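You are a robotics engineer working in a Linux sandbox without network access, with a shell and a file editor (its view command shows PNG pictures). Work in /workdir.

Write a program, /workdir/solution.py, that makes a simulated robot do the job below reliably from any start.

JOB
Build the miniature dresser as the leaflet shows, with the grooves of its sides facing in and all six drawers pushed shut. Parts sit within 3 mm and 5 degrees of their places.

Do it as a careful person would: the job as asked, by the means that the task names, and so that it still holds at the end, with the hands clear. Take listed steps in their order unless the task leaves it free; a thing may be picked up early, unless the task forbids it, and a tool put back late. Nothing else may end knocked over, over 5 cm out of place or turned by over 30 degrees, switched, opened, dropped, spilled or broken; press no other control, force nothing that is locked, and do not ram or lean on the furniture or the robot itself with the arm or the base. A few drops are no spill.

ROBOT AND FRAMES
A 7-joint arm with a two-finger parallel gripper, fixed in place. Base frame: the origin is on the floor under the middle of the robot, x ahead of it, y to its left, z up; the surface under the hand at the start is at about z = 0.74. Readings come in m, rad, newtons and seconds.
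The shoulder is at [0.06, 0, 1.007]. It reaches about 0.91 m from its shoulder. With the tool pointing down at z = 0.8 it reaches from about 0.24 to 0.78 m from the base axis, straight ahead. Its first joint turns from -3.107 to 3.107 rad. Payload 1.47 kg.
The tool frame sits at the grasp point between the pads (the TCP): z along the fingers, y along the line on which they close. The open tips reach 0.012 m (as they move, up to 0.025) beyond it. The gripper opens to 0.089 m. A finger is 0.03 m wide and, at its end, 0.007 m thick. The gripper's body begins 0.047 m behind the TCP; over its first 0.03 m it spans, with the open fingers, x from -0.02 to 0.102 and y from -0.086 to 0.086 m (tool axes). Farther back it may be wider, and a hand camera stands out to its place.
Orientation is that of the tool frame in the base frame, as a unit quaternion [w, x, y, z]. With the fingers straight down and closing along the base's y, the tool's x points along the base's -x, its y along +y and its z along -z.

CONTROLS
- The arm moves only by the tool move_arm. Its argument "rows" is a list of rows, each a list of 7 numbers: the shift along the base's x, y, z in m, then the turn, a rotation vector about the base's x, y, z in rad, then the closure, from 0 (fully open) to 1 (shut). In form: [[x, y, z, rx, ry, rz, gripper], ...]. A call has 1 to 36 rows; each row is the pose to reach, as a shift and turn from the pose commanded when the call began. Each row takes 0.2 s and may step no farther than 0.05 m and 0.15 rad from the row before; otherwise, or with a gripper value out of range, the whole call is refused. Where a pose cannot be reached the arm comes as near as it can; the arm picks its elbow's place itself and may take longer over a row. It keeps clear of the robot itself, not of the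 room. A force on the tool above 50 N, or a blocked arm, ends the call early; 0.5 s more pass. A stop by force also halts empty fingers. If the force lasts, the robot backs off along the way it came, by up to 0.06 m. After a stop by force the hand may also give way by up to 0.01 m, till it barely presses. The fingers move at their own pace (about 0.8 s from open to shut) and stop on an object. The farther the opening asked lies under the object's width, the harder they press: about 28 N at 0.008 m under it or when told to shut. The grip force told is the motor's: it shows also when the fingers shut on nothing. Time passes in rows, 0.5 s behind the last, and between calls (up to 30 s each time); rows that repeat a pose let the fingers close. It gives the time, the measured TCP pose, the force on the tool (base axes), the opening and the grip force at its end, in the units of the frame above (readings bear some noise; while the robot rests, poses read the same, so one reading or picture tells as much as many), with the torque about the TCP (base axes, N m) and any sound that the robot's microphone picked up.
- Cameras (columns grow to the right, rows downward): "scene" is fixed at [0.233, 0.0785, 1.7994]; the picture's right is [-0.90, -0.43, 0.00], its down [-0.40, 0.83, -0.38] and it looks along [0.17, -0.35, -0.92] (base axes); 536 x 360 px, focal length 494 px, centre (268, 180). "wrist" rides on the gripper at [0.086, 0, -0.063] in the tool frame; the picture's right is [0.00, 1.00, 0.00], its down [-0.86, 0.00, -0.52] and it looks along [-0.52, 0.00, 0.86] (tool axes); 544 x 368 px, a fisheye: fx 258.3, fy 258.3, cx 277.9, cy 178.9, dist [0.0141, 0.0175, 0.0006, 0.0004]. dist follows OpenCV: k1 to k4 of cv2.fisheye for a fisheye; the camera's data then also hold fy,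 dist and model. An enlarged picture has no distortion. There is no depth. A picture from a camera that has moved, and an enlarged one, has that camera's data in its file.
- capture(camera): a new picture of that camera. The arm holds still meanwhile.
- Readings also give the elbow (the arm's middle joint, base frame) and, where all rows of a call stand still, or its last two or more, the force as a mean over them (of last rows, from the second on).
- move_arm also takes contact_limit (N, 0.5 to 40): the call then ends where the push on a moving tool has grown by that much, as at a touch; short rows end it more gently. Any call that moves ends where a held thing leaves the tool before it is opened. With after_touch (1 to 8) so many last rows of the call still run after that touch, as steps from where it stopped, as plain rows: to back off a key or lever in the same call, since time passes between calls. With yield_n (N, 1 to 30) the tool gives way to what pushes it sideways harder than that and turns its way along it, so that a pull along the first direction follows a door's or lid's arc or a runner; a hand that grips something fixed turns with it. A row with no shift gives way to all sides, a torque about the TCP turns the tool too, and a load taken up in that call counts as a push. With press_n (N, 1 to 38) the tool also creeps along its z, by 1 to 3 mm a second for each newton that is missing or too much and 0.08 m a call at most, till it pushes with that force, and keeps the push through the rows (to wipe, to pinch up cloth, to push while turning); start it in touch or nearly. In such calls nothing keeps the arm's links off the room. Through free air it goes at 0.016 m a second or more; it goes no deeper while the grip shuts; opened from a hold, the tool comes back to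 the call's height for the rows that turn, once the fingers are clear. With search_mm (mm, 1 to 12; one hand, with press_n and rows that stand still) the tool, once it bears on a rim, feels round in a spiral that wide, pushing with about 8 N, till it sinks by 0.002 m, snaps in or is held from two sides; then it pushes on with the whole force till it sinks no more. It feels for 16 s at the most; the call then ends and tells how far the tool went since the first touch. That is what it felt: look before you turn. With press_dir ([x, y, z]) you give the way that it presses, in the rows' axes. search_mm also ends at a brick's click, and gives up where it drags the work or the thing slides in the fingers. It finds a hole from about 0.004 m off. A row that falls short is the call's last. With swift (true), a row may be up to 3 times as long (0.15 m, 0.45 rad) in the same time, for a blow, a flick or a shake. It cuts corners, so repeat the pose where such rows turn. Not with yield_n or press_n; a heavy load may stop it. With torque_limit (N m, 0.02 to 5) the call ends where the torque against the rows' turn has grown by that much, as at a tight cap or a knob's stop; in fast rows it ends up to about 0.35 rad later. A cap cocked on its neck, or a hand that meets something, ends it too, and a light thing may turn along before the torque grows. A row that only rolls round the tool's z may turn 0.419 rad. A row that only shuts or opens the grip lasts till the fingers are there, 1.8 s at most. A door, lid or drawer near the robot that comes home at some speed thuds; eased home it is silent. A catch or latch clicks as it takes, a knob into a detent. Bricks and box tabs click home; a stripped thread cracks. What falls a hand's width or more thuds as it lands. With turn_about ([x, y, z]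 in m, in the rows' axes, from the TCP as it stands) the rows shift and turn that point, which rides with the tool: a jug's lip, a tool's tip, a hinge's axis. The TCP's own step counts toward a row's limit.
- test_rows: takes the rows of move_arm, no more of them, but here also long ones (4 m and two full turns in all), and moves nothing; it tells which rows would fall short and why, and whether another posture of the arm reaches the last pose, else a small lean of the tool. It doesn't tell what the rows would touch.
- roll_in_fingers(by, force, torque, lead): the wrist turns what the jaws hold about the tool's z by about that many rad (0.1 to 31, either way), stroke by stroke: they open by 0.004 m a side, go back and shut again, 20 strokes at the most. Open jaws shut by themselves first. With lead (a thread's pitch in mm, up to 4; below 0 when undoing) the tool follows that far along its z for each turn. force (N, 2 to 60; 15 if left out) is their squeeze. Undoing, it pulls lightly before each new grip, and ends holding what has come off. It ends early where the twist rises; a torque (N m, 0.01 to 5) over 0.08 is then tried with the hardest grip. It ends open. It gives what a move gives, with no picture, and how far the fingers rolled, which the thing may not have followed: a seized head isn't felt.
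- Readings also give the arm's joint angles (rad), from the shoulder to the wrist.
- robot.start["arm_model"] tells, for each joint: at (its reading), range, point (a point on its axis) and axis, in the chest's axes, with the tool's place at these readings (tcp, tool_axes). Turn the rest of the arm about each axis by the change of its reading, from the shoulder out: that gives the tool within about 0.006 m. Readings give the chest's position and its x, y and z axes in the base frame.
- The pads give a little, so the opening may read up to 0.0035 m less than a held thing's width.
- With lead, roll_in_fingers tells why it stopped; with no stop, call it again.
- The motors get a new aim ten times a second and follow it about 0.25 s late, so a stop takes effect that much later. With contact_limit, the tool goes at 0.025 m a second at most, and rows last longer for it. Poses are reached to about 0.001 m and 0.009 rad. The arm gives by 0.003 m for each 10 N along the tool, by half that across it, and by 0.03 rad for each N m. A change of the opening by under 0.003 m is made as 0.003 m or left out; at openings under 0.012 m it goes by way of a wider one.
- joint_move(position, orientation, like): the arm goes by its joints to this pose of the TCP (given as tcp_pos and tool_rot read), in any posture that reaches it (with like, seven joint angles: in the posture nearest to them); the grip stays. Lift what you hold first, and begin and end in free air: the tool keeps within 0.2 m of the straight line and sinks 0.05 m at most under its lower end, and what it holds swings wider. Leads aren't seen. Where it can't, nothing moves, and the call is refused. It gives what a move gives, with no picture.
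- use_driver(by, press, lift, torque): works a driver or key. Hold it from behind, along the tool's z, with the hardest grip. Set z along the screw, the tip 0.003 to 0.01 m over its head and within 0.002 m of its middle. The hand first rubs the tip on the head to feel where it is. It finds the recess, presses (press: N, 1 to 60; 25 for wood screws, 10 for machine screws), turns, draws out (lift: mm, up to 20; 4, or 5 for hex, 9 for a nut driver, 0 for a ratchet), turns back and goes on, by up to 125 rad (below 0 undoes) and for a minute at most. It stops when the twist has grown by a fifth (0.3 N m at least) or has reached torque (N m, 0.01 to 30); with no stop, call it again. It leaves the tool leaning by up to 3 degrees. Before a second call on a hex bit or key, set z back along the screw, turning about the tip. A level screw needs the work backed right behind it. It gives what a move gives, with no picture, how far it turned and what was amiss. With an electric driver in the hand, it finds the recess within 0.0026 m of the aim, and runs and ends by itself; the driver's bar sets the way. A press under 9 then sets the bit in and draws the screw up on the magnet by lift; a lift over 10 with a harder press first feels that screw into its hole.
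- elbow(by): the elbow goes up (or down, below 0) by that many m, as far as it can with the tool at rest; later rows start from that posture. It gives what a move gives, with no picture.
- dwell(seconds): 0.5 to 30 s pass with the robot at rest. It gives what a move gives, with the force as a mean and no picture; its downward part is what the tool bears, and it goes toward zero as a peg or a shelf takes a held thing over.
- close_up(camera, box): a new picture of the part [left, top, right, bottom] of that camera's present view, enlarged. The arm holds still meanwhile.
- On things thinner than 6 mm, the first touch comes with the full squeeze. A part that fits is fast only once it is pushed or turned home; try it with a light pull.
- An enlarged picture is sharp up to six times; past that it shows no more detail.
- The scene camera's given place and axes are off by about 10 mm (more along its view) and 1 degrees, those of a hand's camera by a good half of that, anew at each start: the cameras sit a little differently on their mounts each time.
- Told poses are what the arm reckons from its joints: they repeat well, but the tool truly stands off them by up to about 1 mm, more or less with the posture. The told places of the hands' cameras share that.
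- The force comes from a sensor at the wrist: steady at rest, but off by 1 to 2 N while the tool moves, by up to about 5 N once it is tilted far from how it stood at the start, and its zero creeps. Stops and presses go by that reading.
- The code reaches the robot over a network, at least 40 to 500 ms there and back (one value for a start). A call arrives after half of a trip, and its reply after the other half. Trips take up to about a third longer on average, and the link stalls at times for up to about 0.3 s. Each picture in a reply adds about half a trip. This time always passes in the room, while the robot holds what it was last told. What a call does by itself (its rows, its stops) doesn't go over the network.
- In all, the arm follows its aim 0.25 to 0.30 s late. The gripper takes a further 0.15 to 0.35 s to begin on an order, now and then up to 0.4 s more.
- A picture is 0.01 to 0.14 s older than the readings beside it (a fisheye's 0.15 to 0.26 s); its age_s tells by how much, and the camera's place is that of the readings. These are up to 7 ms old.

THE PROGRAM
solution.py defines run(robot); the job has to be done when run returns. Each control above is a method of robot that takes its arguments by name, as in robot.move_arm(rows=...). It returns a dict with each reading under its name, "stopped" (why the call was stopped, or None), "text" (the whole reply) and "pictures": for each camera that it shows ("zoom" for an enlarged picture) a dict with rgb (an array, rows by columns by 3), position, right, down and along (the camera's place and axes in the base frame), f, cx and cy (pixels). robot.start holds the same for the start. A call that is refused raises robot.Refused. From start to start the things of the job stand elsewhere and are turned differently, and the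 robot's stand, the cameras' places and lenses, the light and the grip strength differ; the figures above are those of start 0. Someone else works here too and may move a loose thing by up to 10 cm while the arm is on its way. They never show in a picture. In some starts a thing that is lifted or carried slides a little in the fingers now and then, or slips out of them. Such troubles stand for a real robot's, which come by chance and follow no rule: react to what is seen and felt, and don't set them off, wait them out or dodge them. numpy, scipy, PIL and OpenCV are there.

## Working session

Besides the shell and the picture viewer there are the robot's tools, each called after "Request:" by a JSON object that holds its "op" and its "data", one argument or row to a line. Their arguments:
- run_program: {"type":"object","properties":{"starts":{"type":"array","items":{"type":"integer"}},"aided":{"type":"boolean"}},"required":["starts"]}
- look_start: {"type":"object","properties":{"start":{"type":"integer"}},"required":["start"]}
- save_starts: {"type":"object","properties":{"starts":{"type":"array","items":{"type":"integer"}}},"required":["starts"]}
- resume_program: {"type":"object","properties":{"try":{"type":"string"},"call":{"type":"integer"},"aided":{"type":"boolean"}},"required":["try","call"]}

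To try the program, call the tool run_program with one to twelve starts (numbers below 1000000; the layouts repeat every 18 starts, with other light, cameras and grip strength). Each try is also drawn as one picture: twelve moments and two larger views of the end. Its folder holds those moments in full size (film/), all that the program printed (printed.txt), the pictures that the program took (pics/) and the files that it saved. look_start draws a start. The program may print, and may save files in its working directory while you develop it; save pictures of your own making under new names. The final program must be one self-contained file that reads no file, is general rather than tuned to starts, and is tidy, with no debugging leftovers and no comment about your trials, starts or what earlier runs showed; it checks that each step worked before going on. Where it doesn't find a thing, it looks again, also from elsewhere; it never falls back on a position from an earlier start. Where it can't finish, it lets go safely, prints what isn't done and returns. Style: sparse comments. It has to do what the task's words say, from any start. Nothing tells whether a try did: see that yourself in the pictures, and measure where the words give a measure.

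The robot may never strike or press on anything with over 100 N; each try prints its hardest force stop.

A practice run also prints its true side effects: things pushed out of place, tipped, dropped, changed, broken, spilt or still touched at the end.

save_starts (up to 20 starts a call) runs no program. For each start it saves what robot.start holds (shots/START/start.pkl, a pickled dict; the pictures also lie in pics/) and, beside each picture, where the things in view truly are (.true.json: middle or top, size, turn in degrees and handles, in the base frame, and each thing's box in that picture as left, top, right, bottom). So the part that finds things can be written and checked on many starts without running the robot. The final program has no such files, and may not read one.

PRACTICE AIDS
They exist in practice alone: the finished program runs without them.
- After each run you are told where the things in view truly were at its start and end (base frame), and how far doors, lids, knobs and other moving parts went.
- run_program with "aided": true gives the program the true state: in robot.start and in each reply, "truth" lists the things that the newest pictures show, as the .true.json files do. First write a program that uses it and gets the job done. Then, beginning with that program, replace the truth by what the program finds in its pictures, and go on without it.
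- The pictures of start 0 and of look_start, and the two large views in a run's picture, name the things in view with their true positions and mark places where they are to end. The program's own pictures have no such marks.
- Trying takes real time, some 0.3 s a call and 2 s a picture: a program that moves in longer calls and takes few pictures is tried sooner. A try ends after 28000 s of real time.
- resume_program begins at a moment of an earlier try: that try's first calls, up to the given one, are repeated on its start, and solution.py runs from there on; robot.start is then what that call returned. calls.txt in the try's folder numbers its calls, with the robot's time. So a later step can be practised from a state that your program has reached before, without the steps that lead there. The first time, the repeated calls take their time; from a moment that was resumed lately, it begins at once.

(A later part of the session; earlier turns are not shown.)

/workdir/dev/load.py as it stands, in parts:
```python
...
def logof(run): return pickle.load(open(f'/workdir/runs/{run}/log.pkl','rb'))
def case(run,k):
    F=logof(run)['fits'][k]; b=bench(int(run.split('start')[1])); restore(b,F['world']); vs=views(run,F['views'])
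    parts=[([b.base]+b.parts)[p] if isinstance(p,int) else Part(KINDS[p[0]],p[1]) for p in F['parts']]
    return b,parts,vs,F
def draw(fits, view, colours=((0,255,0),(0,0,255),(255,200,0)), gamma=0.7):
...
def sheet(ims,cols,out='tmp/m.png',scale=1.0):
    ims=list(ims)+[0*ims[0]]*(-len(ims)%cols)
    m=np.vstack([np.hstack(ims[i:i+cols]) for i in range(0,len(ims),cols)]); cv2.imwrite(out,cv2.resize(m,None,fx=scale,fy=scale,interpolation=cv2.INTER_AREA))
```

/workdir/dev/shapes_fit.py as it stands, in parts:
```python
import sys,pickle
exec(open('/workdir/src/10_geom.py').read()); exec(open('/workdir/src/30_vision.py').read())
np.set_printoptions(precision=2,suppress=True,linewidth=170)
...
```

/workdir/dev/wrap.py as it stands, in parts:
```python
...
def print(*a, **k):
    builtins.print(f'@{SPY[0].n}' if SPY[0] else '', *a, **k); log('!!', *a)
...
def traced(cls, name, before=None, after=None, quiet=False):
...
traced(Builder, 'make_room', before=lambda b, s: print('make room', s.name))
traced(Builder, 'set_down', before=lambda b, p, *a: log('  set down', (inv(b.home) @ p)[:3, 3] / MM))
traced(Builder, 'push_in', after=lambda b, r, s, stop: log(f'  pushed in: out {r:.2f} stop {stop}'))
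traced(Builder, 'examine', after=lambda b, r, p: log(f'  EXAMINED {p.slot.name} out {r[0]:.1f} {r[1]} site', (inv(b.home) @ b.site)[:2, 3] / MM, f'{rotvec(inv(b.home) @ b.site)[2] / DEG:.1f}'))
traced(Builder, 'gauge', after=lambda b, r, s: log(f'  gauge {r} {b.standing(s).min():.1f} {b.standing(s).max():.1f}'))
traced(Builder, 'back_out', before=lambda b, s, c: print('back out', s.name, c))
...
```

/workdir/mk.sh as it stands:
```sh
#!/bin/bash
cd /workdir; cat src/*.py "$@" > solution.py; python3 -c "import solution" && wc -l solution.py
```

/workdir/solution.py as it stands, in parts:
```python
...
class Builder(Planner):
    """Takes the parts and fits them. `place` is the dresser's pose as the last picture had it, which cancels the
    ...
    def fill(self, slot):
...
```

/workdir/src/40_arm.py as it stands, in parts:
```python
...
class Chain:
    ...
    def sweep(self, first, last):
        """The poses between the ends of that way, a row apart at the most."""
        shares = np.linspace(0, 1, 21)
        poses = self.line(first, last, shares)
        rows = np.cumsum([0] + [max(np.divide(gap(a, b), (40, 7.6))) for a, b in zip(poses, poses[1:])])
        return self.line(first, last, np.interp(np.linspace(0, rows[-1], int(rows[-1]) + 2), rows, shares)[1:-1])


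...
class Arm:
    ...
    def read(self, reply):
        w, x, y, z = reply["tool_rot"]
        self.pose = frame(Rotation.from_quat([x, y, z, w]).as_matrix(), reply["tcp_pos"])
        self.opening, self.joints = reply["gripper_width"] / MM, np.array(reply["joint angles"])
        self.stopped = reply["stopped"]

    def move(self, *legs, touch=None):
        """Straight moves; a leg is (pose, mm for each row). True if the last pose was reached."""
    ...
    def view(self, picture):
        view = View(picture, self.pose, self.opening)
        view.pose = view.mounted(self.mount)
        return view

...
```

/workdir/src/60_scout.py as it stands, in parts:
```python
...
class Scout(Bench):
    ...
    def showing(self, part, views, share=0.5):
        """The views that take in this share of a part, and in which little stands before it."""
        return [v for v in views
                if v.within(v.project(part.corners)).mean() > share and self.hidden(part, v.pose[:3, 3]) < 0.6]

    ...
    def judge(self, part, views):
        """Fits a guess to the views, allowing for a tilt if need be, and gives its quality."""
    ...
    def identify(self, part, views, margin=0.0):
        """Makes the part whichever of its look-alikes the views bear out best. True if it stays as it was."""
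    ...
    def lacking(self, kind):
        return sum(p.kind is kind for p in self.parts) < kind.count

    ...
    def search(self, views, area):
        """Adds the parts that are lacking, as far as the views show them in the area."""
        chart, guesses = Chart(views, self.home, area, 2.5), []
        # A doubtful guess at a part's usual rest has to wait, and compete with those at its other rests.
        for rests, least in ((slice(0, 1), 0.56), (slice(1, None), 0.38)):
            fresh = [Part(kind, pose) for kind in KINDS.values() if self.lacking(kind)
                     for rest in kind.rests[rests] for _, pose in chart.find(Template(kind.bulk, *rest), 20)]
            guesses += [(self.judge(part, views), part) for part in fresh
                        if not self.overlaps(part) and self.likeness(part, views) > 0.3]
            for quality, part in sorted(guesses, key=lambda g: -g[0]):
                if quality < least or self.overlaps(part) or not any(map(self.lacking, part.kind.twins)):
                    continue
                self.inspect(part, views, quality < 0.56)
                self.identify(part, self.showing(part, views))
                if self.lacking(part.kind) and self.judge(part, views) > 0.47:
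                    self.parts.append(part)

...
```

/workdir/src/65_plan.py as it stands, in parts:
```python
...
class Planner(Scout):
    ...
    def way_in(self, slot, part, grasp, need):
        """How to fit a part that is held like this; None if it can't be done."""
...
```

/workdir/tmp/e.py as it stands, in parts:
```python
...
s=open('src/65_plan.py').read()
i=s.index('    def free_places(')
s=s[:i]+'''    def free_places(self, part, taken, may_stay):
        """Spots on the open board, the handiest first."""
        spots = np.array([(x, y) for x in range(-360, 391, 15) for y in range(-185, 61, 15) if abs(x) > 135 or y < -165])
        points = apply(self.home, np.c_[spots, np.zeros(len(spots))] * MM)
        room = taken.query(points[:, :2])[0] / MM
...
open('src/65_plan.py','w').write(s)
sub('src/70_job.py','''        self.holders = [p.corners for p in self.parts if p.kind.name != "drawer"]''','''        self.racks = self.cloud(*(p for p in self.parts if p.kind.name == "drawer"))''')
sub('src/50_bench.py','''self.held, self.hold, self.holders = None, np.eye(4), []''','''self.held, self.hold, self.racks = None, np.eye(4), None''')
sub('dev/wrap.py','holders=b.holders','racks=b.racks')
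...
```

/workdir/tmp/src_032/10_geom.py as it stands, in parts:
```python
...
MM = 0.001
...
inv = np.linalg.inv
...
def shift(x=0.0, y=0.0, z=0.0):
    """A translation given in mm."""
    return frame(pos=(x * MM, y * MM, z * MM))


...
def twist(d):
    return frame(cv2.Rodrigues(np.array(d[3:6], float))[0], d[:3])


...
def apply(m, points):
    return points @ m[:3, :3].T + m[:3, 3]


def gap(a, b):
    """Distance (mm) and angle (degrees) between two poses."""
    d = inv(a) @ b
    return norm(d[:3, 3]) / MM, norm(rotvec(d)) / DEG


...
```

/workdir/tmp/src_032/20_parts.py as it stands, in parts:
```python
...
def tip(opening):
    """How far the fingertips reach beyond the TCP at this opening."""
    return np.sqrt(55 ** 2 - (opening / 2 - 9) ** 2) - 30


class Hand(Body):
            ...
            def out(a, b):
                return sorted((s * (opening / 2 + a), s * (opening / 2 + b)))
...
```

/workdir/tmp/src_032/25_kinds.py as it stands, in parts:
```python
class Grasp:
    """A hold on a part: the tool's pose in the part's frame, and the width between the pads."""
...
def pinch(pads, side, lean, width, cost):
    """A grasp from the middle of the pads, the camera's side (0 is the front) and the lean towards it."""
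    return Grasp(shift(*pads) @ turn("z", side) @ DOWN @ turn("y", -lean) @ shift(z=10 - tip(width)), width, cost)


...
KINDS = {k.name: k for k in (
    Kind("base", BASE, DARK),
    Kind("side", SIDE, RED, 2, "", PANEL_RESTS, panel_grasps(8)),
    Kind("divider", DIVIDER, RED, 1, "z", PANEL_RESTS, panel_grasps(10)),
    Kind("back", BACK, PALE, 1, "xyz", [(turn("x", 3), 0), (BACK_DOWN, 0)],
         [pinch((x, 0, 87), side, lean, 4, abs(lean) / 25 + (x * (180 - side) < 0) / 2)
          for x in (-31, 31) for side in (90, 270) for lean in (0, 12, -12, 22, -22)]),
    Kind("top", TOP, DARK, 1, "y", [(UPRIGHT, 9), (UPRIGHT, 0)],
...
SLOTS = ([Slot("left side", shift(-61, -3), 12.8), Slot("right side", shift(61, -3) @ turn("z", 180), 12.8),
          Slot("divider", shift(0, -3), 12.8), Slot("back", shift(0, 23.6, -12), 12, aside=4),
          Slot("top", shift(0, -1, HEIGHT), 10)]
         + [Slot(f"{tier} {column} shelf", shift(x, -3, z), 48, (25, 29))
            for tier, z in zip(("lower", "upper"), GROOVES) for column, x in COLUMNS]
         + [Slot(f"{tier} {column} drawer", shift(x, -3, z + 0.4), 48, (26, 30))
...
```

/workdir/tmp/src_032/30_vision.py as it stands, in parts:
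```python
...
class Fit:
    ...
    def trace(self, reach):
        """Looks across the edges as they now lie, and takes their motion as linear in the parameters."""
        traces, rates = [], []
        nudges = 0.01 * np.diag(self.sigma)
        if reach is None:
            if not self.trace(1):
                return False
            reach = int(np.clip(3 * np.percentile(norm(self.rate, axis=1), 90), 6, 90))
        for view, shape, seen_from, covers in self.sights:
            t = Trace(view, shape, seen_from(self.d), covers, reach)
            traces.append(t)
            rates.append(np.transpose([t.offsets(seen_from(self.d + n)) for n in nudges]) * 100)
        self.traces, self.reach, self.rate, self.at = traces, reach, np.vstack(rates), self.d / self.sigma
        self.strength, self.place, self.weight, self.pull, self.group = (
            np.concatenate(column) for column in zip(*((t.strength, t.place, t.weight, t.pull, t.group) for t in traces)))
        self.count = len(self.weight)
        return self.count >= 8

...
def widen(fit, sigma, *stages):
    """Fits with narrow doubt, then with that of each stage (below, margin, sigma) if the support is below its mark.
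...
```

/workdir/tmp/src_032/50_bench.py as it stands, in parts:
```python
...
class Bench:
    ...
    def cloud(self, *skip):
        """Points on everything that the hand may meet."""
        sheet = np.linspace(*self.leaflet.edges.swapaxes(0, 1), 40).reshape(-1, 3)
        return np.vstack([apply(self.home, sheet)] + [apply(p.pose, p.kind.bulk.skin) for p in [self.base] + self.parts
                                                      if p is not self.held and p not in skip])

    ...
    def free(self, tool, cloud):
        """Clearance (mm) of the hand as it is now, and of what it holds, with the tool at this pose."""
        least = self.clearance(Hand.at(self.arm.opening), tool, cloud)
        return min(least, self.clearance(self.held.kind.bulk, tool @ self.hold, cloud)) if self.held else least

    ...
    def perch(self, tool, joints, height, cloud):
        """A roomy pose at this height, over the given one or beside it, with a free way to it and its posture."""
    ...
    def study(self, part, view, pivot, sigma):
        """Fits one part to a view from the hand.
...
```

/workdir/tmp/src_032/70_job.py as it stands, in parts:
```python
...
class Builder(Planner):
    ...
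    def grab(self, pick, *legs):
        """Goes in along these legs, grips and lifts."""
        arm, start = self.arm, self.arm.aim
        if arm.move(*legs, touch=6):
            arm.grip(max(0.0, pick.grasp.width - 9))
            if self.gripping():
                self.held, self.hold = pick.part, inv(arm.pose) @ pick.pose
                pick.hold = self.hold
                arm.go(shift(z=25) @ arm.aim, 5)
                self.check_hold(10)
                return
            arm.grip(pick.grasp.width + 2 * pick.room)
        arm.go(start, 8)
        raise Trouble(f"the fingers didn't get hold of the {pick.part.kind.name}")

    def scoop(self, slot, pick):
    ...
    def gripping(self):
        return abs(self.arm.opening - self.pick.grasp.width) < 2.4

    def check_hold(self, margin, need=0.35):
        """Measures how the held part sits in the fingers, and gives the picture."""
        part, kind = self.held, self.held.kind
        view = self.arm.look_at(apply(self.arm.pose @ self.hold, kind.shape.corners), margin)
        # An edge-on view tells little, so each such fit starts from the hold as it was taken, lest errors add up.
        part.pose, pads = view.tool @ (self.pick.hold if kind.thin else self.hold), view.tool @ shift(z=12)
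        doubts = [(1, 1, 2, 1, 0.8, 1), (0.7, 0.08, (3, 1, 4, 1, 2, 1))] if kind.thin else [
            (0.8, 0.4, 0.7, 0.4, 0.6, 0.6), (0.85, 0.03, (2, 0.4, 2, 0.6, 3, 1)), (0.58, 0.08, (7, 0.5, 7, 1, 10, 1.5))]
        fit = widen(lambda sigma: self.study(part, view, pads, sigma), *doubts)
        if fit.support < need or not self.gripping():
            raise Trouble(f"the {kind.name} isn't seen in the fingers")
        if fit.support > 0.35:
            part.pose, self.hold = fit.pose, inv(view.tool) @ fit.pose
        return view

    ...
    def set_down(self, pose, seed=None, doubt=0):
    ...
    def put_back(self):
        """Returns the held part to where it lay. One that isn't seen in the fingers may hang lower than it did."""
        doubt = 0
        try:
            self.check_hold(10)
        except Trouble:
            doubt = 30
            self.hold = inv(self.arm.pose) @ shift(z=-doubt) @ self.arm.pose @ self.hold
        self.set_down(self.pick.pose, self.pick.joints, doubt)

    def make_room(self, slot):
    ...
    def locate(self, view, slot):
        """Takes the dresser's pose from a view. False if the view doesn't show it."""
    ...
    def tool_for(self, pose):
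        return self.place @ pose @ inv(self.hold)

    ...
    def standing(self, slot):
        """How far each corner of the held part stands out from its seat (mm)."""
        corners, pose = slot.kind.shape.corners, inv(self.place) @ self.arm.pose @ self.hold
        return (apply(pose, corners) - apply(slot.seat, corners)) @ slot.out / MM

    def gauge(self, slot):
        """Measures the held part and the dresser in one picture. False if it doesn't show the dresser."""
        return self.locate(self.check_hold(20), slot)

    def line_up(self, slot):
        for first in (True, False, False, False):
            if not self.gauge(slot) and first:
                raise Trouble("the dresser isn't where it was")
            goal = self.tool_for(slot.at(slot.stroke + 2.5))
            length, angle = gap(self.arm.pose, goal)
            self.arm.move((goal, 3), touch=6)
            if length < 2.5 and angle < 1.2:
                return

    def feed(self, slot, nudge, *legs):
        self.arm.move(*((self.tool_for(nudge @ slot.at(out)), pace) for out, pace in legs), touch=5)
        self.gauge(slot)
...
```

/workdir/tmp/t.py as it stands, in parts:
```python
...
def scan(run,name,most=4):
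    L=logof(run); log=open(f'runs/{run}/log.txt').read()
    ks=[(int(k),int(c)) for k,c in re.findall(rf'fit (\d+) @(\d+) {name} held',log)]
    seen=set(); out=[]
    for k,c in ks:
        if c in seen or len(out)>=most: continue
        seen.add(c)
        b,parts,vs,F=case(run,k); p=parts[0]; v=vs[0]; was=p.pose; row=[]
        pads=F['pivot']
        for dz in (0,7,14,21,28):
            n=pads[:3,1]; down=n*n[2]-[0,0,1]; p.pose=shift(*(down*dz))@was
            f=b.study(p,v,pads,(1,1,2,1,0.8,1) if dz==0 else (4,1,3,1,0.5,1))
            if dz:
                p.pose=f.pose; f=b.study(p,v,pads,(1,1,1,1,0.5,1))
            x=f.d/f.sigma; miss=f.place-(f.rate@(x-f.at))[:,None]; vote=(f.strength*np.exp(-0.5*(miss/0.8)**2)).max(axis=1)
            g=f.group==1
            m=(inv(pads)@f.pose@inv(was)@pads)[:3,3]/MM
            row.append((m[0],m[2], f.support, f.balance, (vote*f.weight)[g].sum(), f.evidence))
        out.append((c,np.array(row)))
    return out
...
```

```bash
cd /workdir && python3 - <<'EOF'
from tmp.sub import sub
sub("src/70_job.py", '''        part.pose, pads = view.tool @ (self.pick.hold if kind.thin else self.hold), view.tool @ shift(z=12)
        doubts = [(1, 1, 2, 1, 0.8, 1), (0.7, 0.08, (3, 1, 4, 1, 2, 1))] if kind.thin else [
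            (0.8, 0.4, 0.7, 0.4, 0.6, 0.6), (0.85, 0.03, (2, 0.4, 2, 0.6, 3, 1)), (0.58, 0.08, (7, 0.5, 7, 1, 10, 1.5))]
        fit = widen(lambda sigma: self.study(part, view, pads, sigma), *doubts)
        if fit.support < need or not self.gripping():
''', '''        part.pose, pads = view.tool @ (self.pick.hold if kind.thin else self.hold), view.tool @ shift(z=12)
        doubts = [(1, 1, 2, 1, 0.8, 1), (0.7, 0.08, (3, 1, 4, 1, 2, 1))] if kind.thin else [
            (0.8, 0.4, 0.7, 0.4, 0.6, 0.6), (0.85, 0.03, (2, 0.4, 2, 0.6, 3, 1)), (0.58, 0.08, (7, 0.5, 7, 1, 10, 1.5))]
        fit = widen(lambda sigma: self.study(part, view, pads, sigma), *doubts)
        if fit.support < 0.6 and (slid := self.slid(part, view, pads)).support > fit.support + (0.04 if kind.thin else 0.1):
            fit, self.pick.hold = slid, inv(view.tool) @ slid.pose
        if fit.support < need or not self.gripping():
''')
sub("src/70_job.py", '''    def check_hold(self, margin, need=0.35):''', '''    def slid(self, part, view, pads):
        """The best fit for a part that has slid down between the pads."""
        was, fits, down = part.pose, [], pads[:3, 1] * pads[2, 1] - [0, 0, 1]
        for way in (7, 14, 21, 28):
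            part.pose = shift(*(way * down)) @ was
            part.pose = self.study(part, view, pads, (4, 1, 3, 1, 0.5 if part.kind.thin else 3, 1)).pose
            fits.append(self.study(part, view, pads, (1, 1, 1, 1, 0.5, 1)))
        part.pose = was
        return max(fits, key=lambda f: f.support)

    def sag(self, way):
        """Takes the held part to hang this much lower (mm) than was thought."""
        self.hold = self.pick.hold = inv(self.arm.pose) @ shift(z=-way) @ self.arm.pose @ self.hold

    def check_hold(self, margin, need=0.35):''')
sub("src/70_job.py", '''        doubt = 0
        try:
            self.check_hold(10)
        except Trouble:
            doubt = 30
            self.hold = inv(self.arm.pose) @ shift(z=-doubt) @ self.arm.pose @ self.hold
        self.set_down(self.pick.pose, self.pick.joints, doubt)
''', '''        try:
            self.check_hold(10)
        except Trouble:
            self.sag(30)
        self.set_down(self.pick.pose, self.pick.joints, doubt=30)
''')
sub("src/70_job.py", '''            self.arm.move((goal, 3), touch=6)
            if length < 2.5 and angle < 1.2:
''', '''            self.arm.move((goal, 3), touch=6)
            early = self.standing(slot).min() - slot.stroke
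            if self.arm.stopped and not slot.slides and early > 6:
                self.sag(early)
            elif length < 2.5 and angle < 1.2:
''')
sub("src/25_kinds.py", '''         [pinch((x, 0, 87), side, lean, 4, abs(lean) / 25 + (x * (180 - side) < 0) / 2)
          for x in (-31, 31) for side in (90, 270) for lean in (0, 12, -12, 22, -22)]),''',
'''         [pinch((x, 0, z), side, lean, 4, abs(lean) / 25 + (x * (180 - side) < 0) / 2 + (z - 78) / 9)
          for x in (-31, 31) for z in (78, 87) for side in (90, 270) for lean in (0, 12, -12, 22, -22)]),''')
sub("src/60_scout.py", '''                self.identify(part, self.showing(part, views))
                if self.lacking(part.kind) and self.judge(part, views) > 0.47:
''', '''                self.identify(part, self.showing(part, views))
                if self.lacking(part.kind) and self.judge(part, views) > 0.47:
''')
sub("src/30_vision.py", '''        traces, rates = [], []
        nudges = 0.01 * np.diag(self.sigma)
        if reach is None:
            if not self.trace(1):
                return False
            reach =''', '''        traces, rates = [], []
        nudges = 0.01 * np.diag(self.sigma)
        if not self.sights or reach is None and not self.trace(1):
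            return False
        if reach is None:
            reach =''')
EOF
./mk.sh dev/wrap.py; cat > tmp/t2.py <<'EOF'
from dev.load import *
import os,re
class P: pass
def replay(run,name):
    log=open(f'runs/{run}/log.txt').read()
    ks=[(int(k),int(c)) for k,c in re.findall(rf'fit (\d+) @(\d+) {name} held',log)]
    takes=[m.start() for m in re.finditer(rf'  take {name}',log)]
    seen=set(); out=[]; pick=None; last=-99
    for k,c in ks:
        if c in seen or len(seen)>=(7 if name in('back','rail') else 30): continue
        seen.add(c)
        b,parts,vs,F=case(run,k); p=parts[0]; v=vs[0]
        first=inv(v.tool)@p.pose
        if pick is None or not p.kind.thin or gap(first,pick.first)[0]>1e-3: pick=P(); pick.hold=pick.first=first
        b.pick=pick; b.held=p; b.hold=first; b.gripping=lambda: True; b.arm.look_at=lambda *a: v
        old=pick.hold; b.check_hold(10,need=0)
        if pick.hold is not old or (run[-2:] in('90','96') and name=='back'):
            out.append(f'{name}@{c}'+('*' if pick.hold is not old else '')+str(((b.hold@inv(pick.first))[:3,3]*0+apply(b.hold,p.kind.shape.middle)-apply(pick.first,p.kind.shape.middle))[[0,2]].round(4)*1000))
    return out,len(seen)
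tot=0
for run in sorted(r for r in os.listdir('runs') if r[:3] in ('018','019','032')):
    for name in sys.argv[1:]:
        o,n=replay(run,name); tot+=n
        if o: print(run,*o)
print(tot)
EOF
time python3 -m tmp.t2 back rail
```

```text
2003 solution.py
 032_start90 back@198*[ 6.7 22.6] back@202[ 6.7 22.6] back@205[ 6.6 22.2] back@208[ 6.5 22.2] back@211[ 6.6 22.3] back@215[ 6.5 22.2] back@218[ 6.5 22.1]
 032_start96 back@191*[ 3.6 14.9] back@196[ 2.8 14.5] back@199[ 3.1 14.8] back@202[ 3.2 14.8] back@205[ 3.1 14.6] back@209[ 3.4 15.2] back@212[ 3.5 15.2]
 032_start98 back@335*[-1.1 19.9]
 220
real	1m8.041s
user	2m13.370s
sys	0m0.283s
```

```bash
cd /workdir && grep "@335 back" runs/032_start98/log.txt | cut -c1-130; cat > tmp/t3.py <<'EOF'
from dev.load import *
import re
run='032_start98'; log=open(f'runs/{run}/log.txt').read()
ims=[]
for c in (331,335):
    ks=re.findall(rf'fit (\d+) @{c} back held',log)
    if not ks: continue
    b,parts,vs,F=case(run,int(ks[0])); p=parts[0]; v=vs[0]; pads=F['pivot']
    a=b.study(p,v,pads,(1,1,2,1,0.8,1)); s=b.slid(p,v,pads); print(c,a.support,a.balance,s.support,s.balance)
    ims+= [draw([a],v),draw([s],v)]
sheet([i[:,150:400] for i in ims],4)
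EOF
python3 -m tmp.t3
```

```text
  fit 89 @335 back held: d=[-0.    0.79 -0.  ][-0.11  0.   -0.16] sup=0.56 bal=0.44 ev=21 n=132
  fit 90 @335 back held: d=[ 0.5  -0.    0.11][-0.   -0.27 -0.  ] sup=0.54 bal=0.50 ev=21 n=128
  fit 91 @335 back held: d=[-0.    0.79 -0.  ][-0.11  0.   -0.16] sup=0.56 bal=0.44 ev=21 n=132
  fit 92 @335 back held: d=[ 0.74 -0.   -0.05][ 0.   -0.29 -0.  ] sup=0.54 bal=0.51 ev=21 n=128
 331 0.6233225366229262 0.5368668972715757 0.660407815514186 0.4524715635581185
 335 0.5409928894783582 0.49619151907942116 0.6355086902846981 0.47713756568658794
```

View /workdir/tmp/m.png

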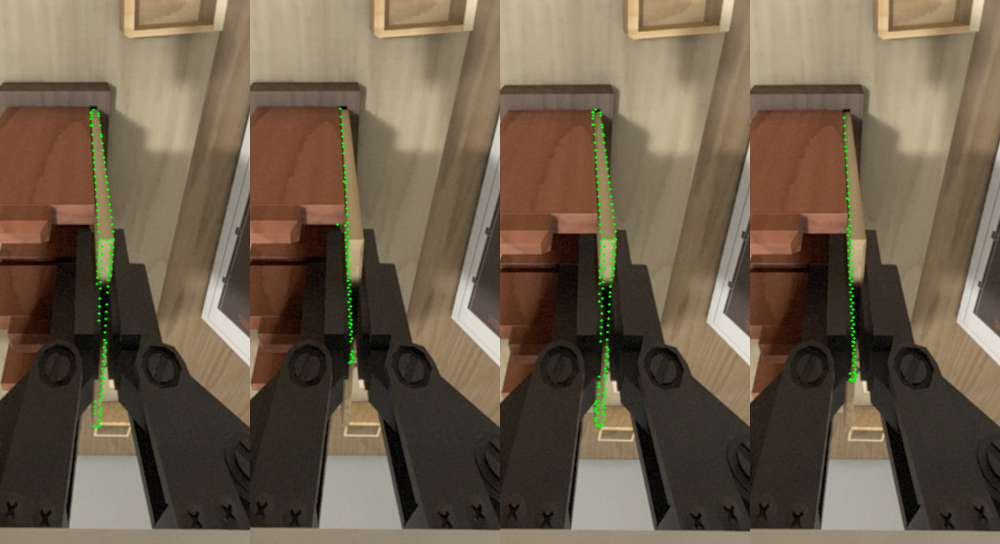

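```bash
cd /workdir && python3 - <<'EOF'
from tmp.sub import sub
sub("src/70_job.py", '''        if fit.support < 0.6 and (slid := self.slid(part, view, pads)).support > fit.support + (0.04 if kind.thin else 0.1):
            fit, self.pick.hold = slid, inv(view.tool) @ slid.pose
''', '''        if hanging and fit.support < 0.6:
            slid = self.slid(part, view, pads)
            if slid.support > fit.support + (0.04 if kind.thin else 0.1) and slid.evidence > fit.evidence + 2:
                fit, self.pick.hold = slid, inv(view.tool) @ slid.pose
''')
sub("src/70_job.py", '''        part.pose = was
        return max(fits, key=lambda f: f.support)''', '''        part.pose = was
        return max(fits, key=lambda f: f.evidence)''')
sub("src/70_job.py", "    def check_hold(self, margin, need=0.35):", "    def check_hold(self, margin, need=0.35, hanging=True):")
sub("src/70_job.py", '''    def gauge(self, slot):
        """Measures the held part and the dresser in one picture. False if it doesn't show the dresser."""
        return self.locate(self.check_hold(20), slot)
''', '''    def gauge(self, slot, hanging):
        """Measures the held part and the dresser in one picture. False if it doesn't show the dresser."""
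        return self.locate(self.check_hold(20, hanging=hanging), slot)
''')
sub("src/70_job.py", "            if not self.gauge(slot) and first:", "            if not self.gauge(slot, hanging=first) and first:")
sub("src/70_job.py", '''        self.gauge(slot)
        return self.standing(slot)''', '''        self.gauge(slot, hanging=False)
        return self.standing(slot)''')
sub("dev/wrap.py", "traced(Builder, 'gauge', after=lambda b, r, s:", "traced(Builder, 'sag', before=lambda b, w: print('sag', round(w, 1)))\ntraced(Builder, 'slid', quiet=True, after=lambda b, r, p, v, pads: log(f'  slid? sup {r.support:.2f} ev {r.evidence:.0f}', apply(inv(pads), np.array([apply(r.pose, p.kind.shape.middle), p.centre])).T @ [1000, -1000]))\ntraced(Builder, 'gauge', after=lambda b, r, s, **k:")
sub("dev/wrap.py", "traced(Builder, 'set_down', before=lambda b, p, *a:", "traced(Builder, 'set_down', before=lambda b, p, *a, **k:")
EOF
./mk.sh dev/wrap.py; time python3 -m tmp.t2 back rail side divider top shelf drawer
cat > tmp/t3.py <<'EOF'
from dev.load import *
import re
run='032_start98'; log=open(f'runs/{run}/log.txt').read()
k=int(re.findall(r'fit (\d+) @293 back held',log)[0]); b,parts,vs,F=case(run,k)
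print(re.findall(r'\[29[0-3]\].*',log))
b.arm.aim=vs[0].tool; b.arm.opening=4
q=np.array(re.findall(r'\[291\].*q=\[([^\]]*)\]',log)[0].split(),float); b.arm.joints=q
slot=SLOTS[3]; way=b.way_in(slot,b.held,Grasp(inv(b.hold),4),-3); print(way); b.place=b.site
goal=b.tool_for(slot.approach); cloud=b.cloud()
print('free',b.free(b.arm.aim,cloud),b.free(goal,cloud))
for h in (50, 80, 120, 160, 200, 230, 260, 300, 340, 380):
    f=b.perch(b.arm.aim,q,h,cloud); s=b.perch(goal,way.joints,h,cloud)
    sl=None
    if f and s:
        w=[f[0], *b.arm.chain.sweep(f[1], s[1]), s[0]]; sl=[round(b.free(p,cloud)) for p in w]
    print(h,f is not None,s is not None,sl)
EOF
python3 -m tmp.t3 | cut -c1-420
```

```text
2007 solution.py
 032_start90 back@198*[ 6.7 22.6] back@202[ 6.7 22.6] back@205[ 6.6 22.2] back@208[ 6.5 22.2] back@211[ 6.6 22.3] back@215[ 6.5 22.2] back@218[ 6.5 22.1]
 032_start94 shelf@316*[-4.1 17.7]
 032_start96 back@191*[ 3.6 14.9] back@196[ 2.8 14.5] back@199[ 3.1 14.8] back@202[ 3.2 14.8] back@205[ 3.1 14.6] back@209[ 3.4 15.2] back@212[ 3.5 15.2]
 032_start98 shelf@472*[-1.6 15.9] shelf@509*[-7.5 27.6]
 1896
 ['[290] move_arm rows=1 lim=None t=562.8 p=[291.  695.4 850.1] F=[ 0.5 -0.2 -0.3] w=4.1 q=[ 1.21  0.98 -0.    0.95  0.18  1.07  1.91] ', '[291] move_arm rows=6 lim=None t=564.9 p=[291.1 695.9 875.6] F=[ 0.2 -0.1 -0.9] w=4.1 q=[ 1.21  0.96 -0.01  0.9   0.17  1.13  1.92] ']
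 Way(joints=array([ 1.06,  0.85, -0.03,  1.03, -0.18,  1.32, -1.26]), cost=np.float64(1.52070740953643), stop=0)
 free 23.975462082854882 4.599999999999828
 50 True True [24, 21, 18, 16, 13, 10, 6, 6, 5, 3, 0, -2, -1, -2, -1, 0, -2, -2, -2, -2, -2, -2, -2, 0, 5]
 80 True True [24, 21, 18, 16, 13, 10, 6, 6, 5, 3, 0, -2, -1, -2, -1, 0, -2, -2, -2, -2, -2, -2, -2, 0, 5]
 120 True True [30, 30, 30, 24, 19, 16, 16, 15, 13, 11, 6, 5, 6, 6, 6, 1, -2, -2, -2, -2, -2, -2, -2, 0, 5]
 160 True True [30, 30, 30, 30, 30, 30, 30, 30, 30, 30, 30, 30, 30, 30, 30, 10, -2, -2, -2, -1, -2, -1, 10, 11, 22]
 200 True True [30, 30, 30, 30, 30, 30, 30, 30, 30, 30, 30, 30, 30, 30, 30, 12, -2, -2, 0, -2, -2, -1, 5, 6, 9]
 230 True False None
 260 True False None
 300 True False None
 340 True False None
 380 True False None
real	8m30.034s
user	16m21.614s
sys	0m5.124s
```

```bash
cd /workdir && python3 - <<'EOF'
from tmp.sub import sub
sub("src/70_job.py", '''    def slid(self, part, view, pads):
        """The best fit for a part that has slid down between the pads."""
        was, fits, down = part.pose, [], pads[:3, 1] * pads[2, 1] - [0, 0, 1]
        for way in (7, 14, 21, 28):
            part.pose = shift(*(way * down)) @ was
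            part.pose = self.study(part, view, pads, (4, 1, 3, 1, 0.5 if part.kind.thin else 3, 1)).pose
            fits.append(self.study(part, view, pads, (1, 1, 1, 1, 0.5, 1)))
        part.pose = was
        return max(fits, key=lambda f: f.evidence)
''', '''    def in_hand(self, view, sigma):
        """Fits the held part. A pose that would leave nothing of it between the pads counts for nothing."""
        fit = self.study(self.held, view, view.tool @ shift(z=12), sigma)
        x, _, z = apply(inv(view.tool) @ fit.pose, self.held.kind.shape.skin).T / MM
        if not np.any((np.abs(x) < 17) & (z < tip(view.opening) + 1.5)):
            fit.support = fit.evidence = 0.0
        return fit

    def slid(self, view):
        """The best fit for a held part that has slid down between the pads."""
        part, was, fits = self.held, self.held.pose, []
        down = view.tool[:3, 1] * view.tool[2, 1] - [0, 0, 1]
        for way in (7, 14, 21, 28):
            part.pose = shift(*(way * down)) @ was
            part.pose = self.in_hand(view, (4, 1, 3, 1, 0.5 if part.kind.thin else 3, 1)).pose
            fits.append(self.in_hand(view, (1, 1, 1, 1, 0.5, 1)))
        part.pose = was
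        return max(fits, key=lambda f: f.evidence)
''')
sub("src/70_job.py", '''        part.pose, pads = view.tool @ (self.pick.hold if kind.thin else self.hold), view.tool @ shift(z=12)
''', '''        part.pose = view.tool @ (self.pick.hold if kind.thin else self.hold)
''')
sub("src/70_job.py", "        fit = widen(lambda sigma: self.study(part, view, pads, sigma), *doubts)", "        fit = widen(lambda sigma: self.in_hand(view, sigma), *doubts)")
sub("src/70_job.py", "            slid = self.slid(part, view, pads)", "            slid = self.slid(view)")
sub("src/50_bench.py", "(50, 80, 120, 160, 200, 230, 260, 300, 340, 380)", "(50, 80, 120, 160, 200, 215, 230, 260, 300, 340, 380)")
sub("dev/wrap.py", "after=lambda b, r, p, v, pads: log(f'  slid? sup {r.support:.2f} ev {r.evidence:.0f}', apply(inv(pads), np.array([apply(r.pose, p.kind.shape.middle), p.centre])).T @ [1000, -1000]))",
  "after=lambda b, r, v: log(f'  slid? sup {r.support:.2f} ev {r.evidence:.0f}', apply(inv(v.tool), np.array([apply(r.pose, b.held.kind.shape.middle), b.held.centre])).T @ [1000, -1000]))")
EOF
./mk.sh dev/wrap.py; cat > tmp/t4.py <<'EOF'
from dev.load import *
import os,re
# the least overlap of every held part in earlier runs
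worst={}
for run in sorted(r for r in os.listdir('runs') if r[:3] in ('019','032','025','031')):
    try: L=logof(run)
    except Exception: continue
    for k,F in L['fits'].items():
        w=F['world']
        if w['held'] is None or F['parts']!=[w['held']+1] or F['sigma'][0]>1: continue
        name,pose,_=w['parts'][w['held']]; _,tool,opening,_=F['views'][0]
        pose=F['pivot']@twist(F['d'])@inv(F['pivot'])@pose
        x,_,z=apply(inv(tool)@pose,KINDS[name].shape.skin).T/MM
        o=tip(opening)-z[np.abs(x)<17].min()
        worst.setdefault(name,[]).append((round(o,1),run,k))
for n,v in worst.items(): print(n,len(v),sorted(v)[:3],np.median([a[0] for a in v]))
EOF
python3 -m tmp.t4; sed -i "s/if r\[:3\] in ('018','019','032'))/if r[:3] in ('032',))/" tmp/t2.py; time python3 -m tmp.t2 back shelf
```

```text
2016 solution.py
 side 174 [(np.float64(6.0), '031_start73', 38), (np.float64(6.0), '031_start73', 40), (np.float64(8.5), '031_start73', 48)] 41.8
 divider 110 [(np.float64(8.2), '031_start73', 69), (np.float64(8.6), '031_start73', 71), (np.float64(9.3), '031_start73', 100)] 41.9
 back 374 [(np.float64(21.1), '032_start96', 259), (np.float64(21.5), '032_start96', 64), (np.float64(21.5), '032_start96', 124)] 24.6
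 top 83 [(np.float64(2.9), '032_start96', 314), (np.float64(3.2), '032_start96', 311), (np.float64(3.3), '019_start74', 71)] 7.9
 shelf 383 [(np.float64(5.1), '019_start89', 126), (np.float64(5.2), '019_start89', 120), (np.float64(5.3), '019_start89', 115)] 6.4
 drawer 624 [(np.float64(9.8), '019_start86', 175), (np.float64(9.8), '019_start86', 179), (np.float64(10.1), '019_start86', 172)] 18.6
 rail 176 [(np.float64(15.2), '019_start79', 293), (np.float64(15.3), '019_start79', 288), (np.float64(15.3), '019_start79', 290)] 16.1
 032_start90 back@198*[ 6.7 22.6] back@202[ 6.7 22.6] back@205[ 6.6 22.2] back@208[ 6.5 22.2] back@211[ 6.6 22.3] back@215[ 6.5 22.2] back@218[ 6.5 22.1]
 032_start96 back@191*[ 3.6 14.9] back@196[ 2.8 14.5] back@199[ 3.1 14.8] back@202[ 3.2 14.8] back@205[ 3.1 14.6] back@209[ 3.4 15.2] back@212[ 3.5 15.2]
 184
real	0m51.781s
user	1m39.146s
sys	0m0.627s
```

```bash
cd /workdir && cat > dev/x_slide.py <<'EOF'

_grab = Builder.grab
def grab(self, pick, *legs):
    was = pick.pose
    if pick.part.kind.name in ('back', 'side', 'divider') and not getattr(pick.part, 'slipped', 0):
        pick.part.slipped = 1
        rng = np.random.default_rng(int(abs(pick.pose[0, 3]) * 1e6))
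        dx, dz = rng.uniform(-7, 7), rng.uniform(10, 26)
        print('inject', pick.part.kind.name, round(dx, 1), round(dz, 1))
        off = shift(-dx, 0, -dz)
        pick.pose = pick.tool @ off @ inv(pick.tool) @ pick.pose
        legs = [(pose @ off, pace) for pose, pace in legs]
    try: _grab(self, pick, *legs)
    finally: pick.pose = was
Builder.grab = grab
def main(b):
    for slot in SLOTS[:5]: b.fill(slot)
EOF
./mk.sh dev/wrap.py dev/x_slide.py && sed -i 's/    print(f"Not done: {.*$/    print(len(undone))/' solution.py
```

```text
2033 solution.py
```

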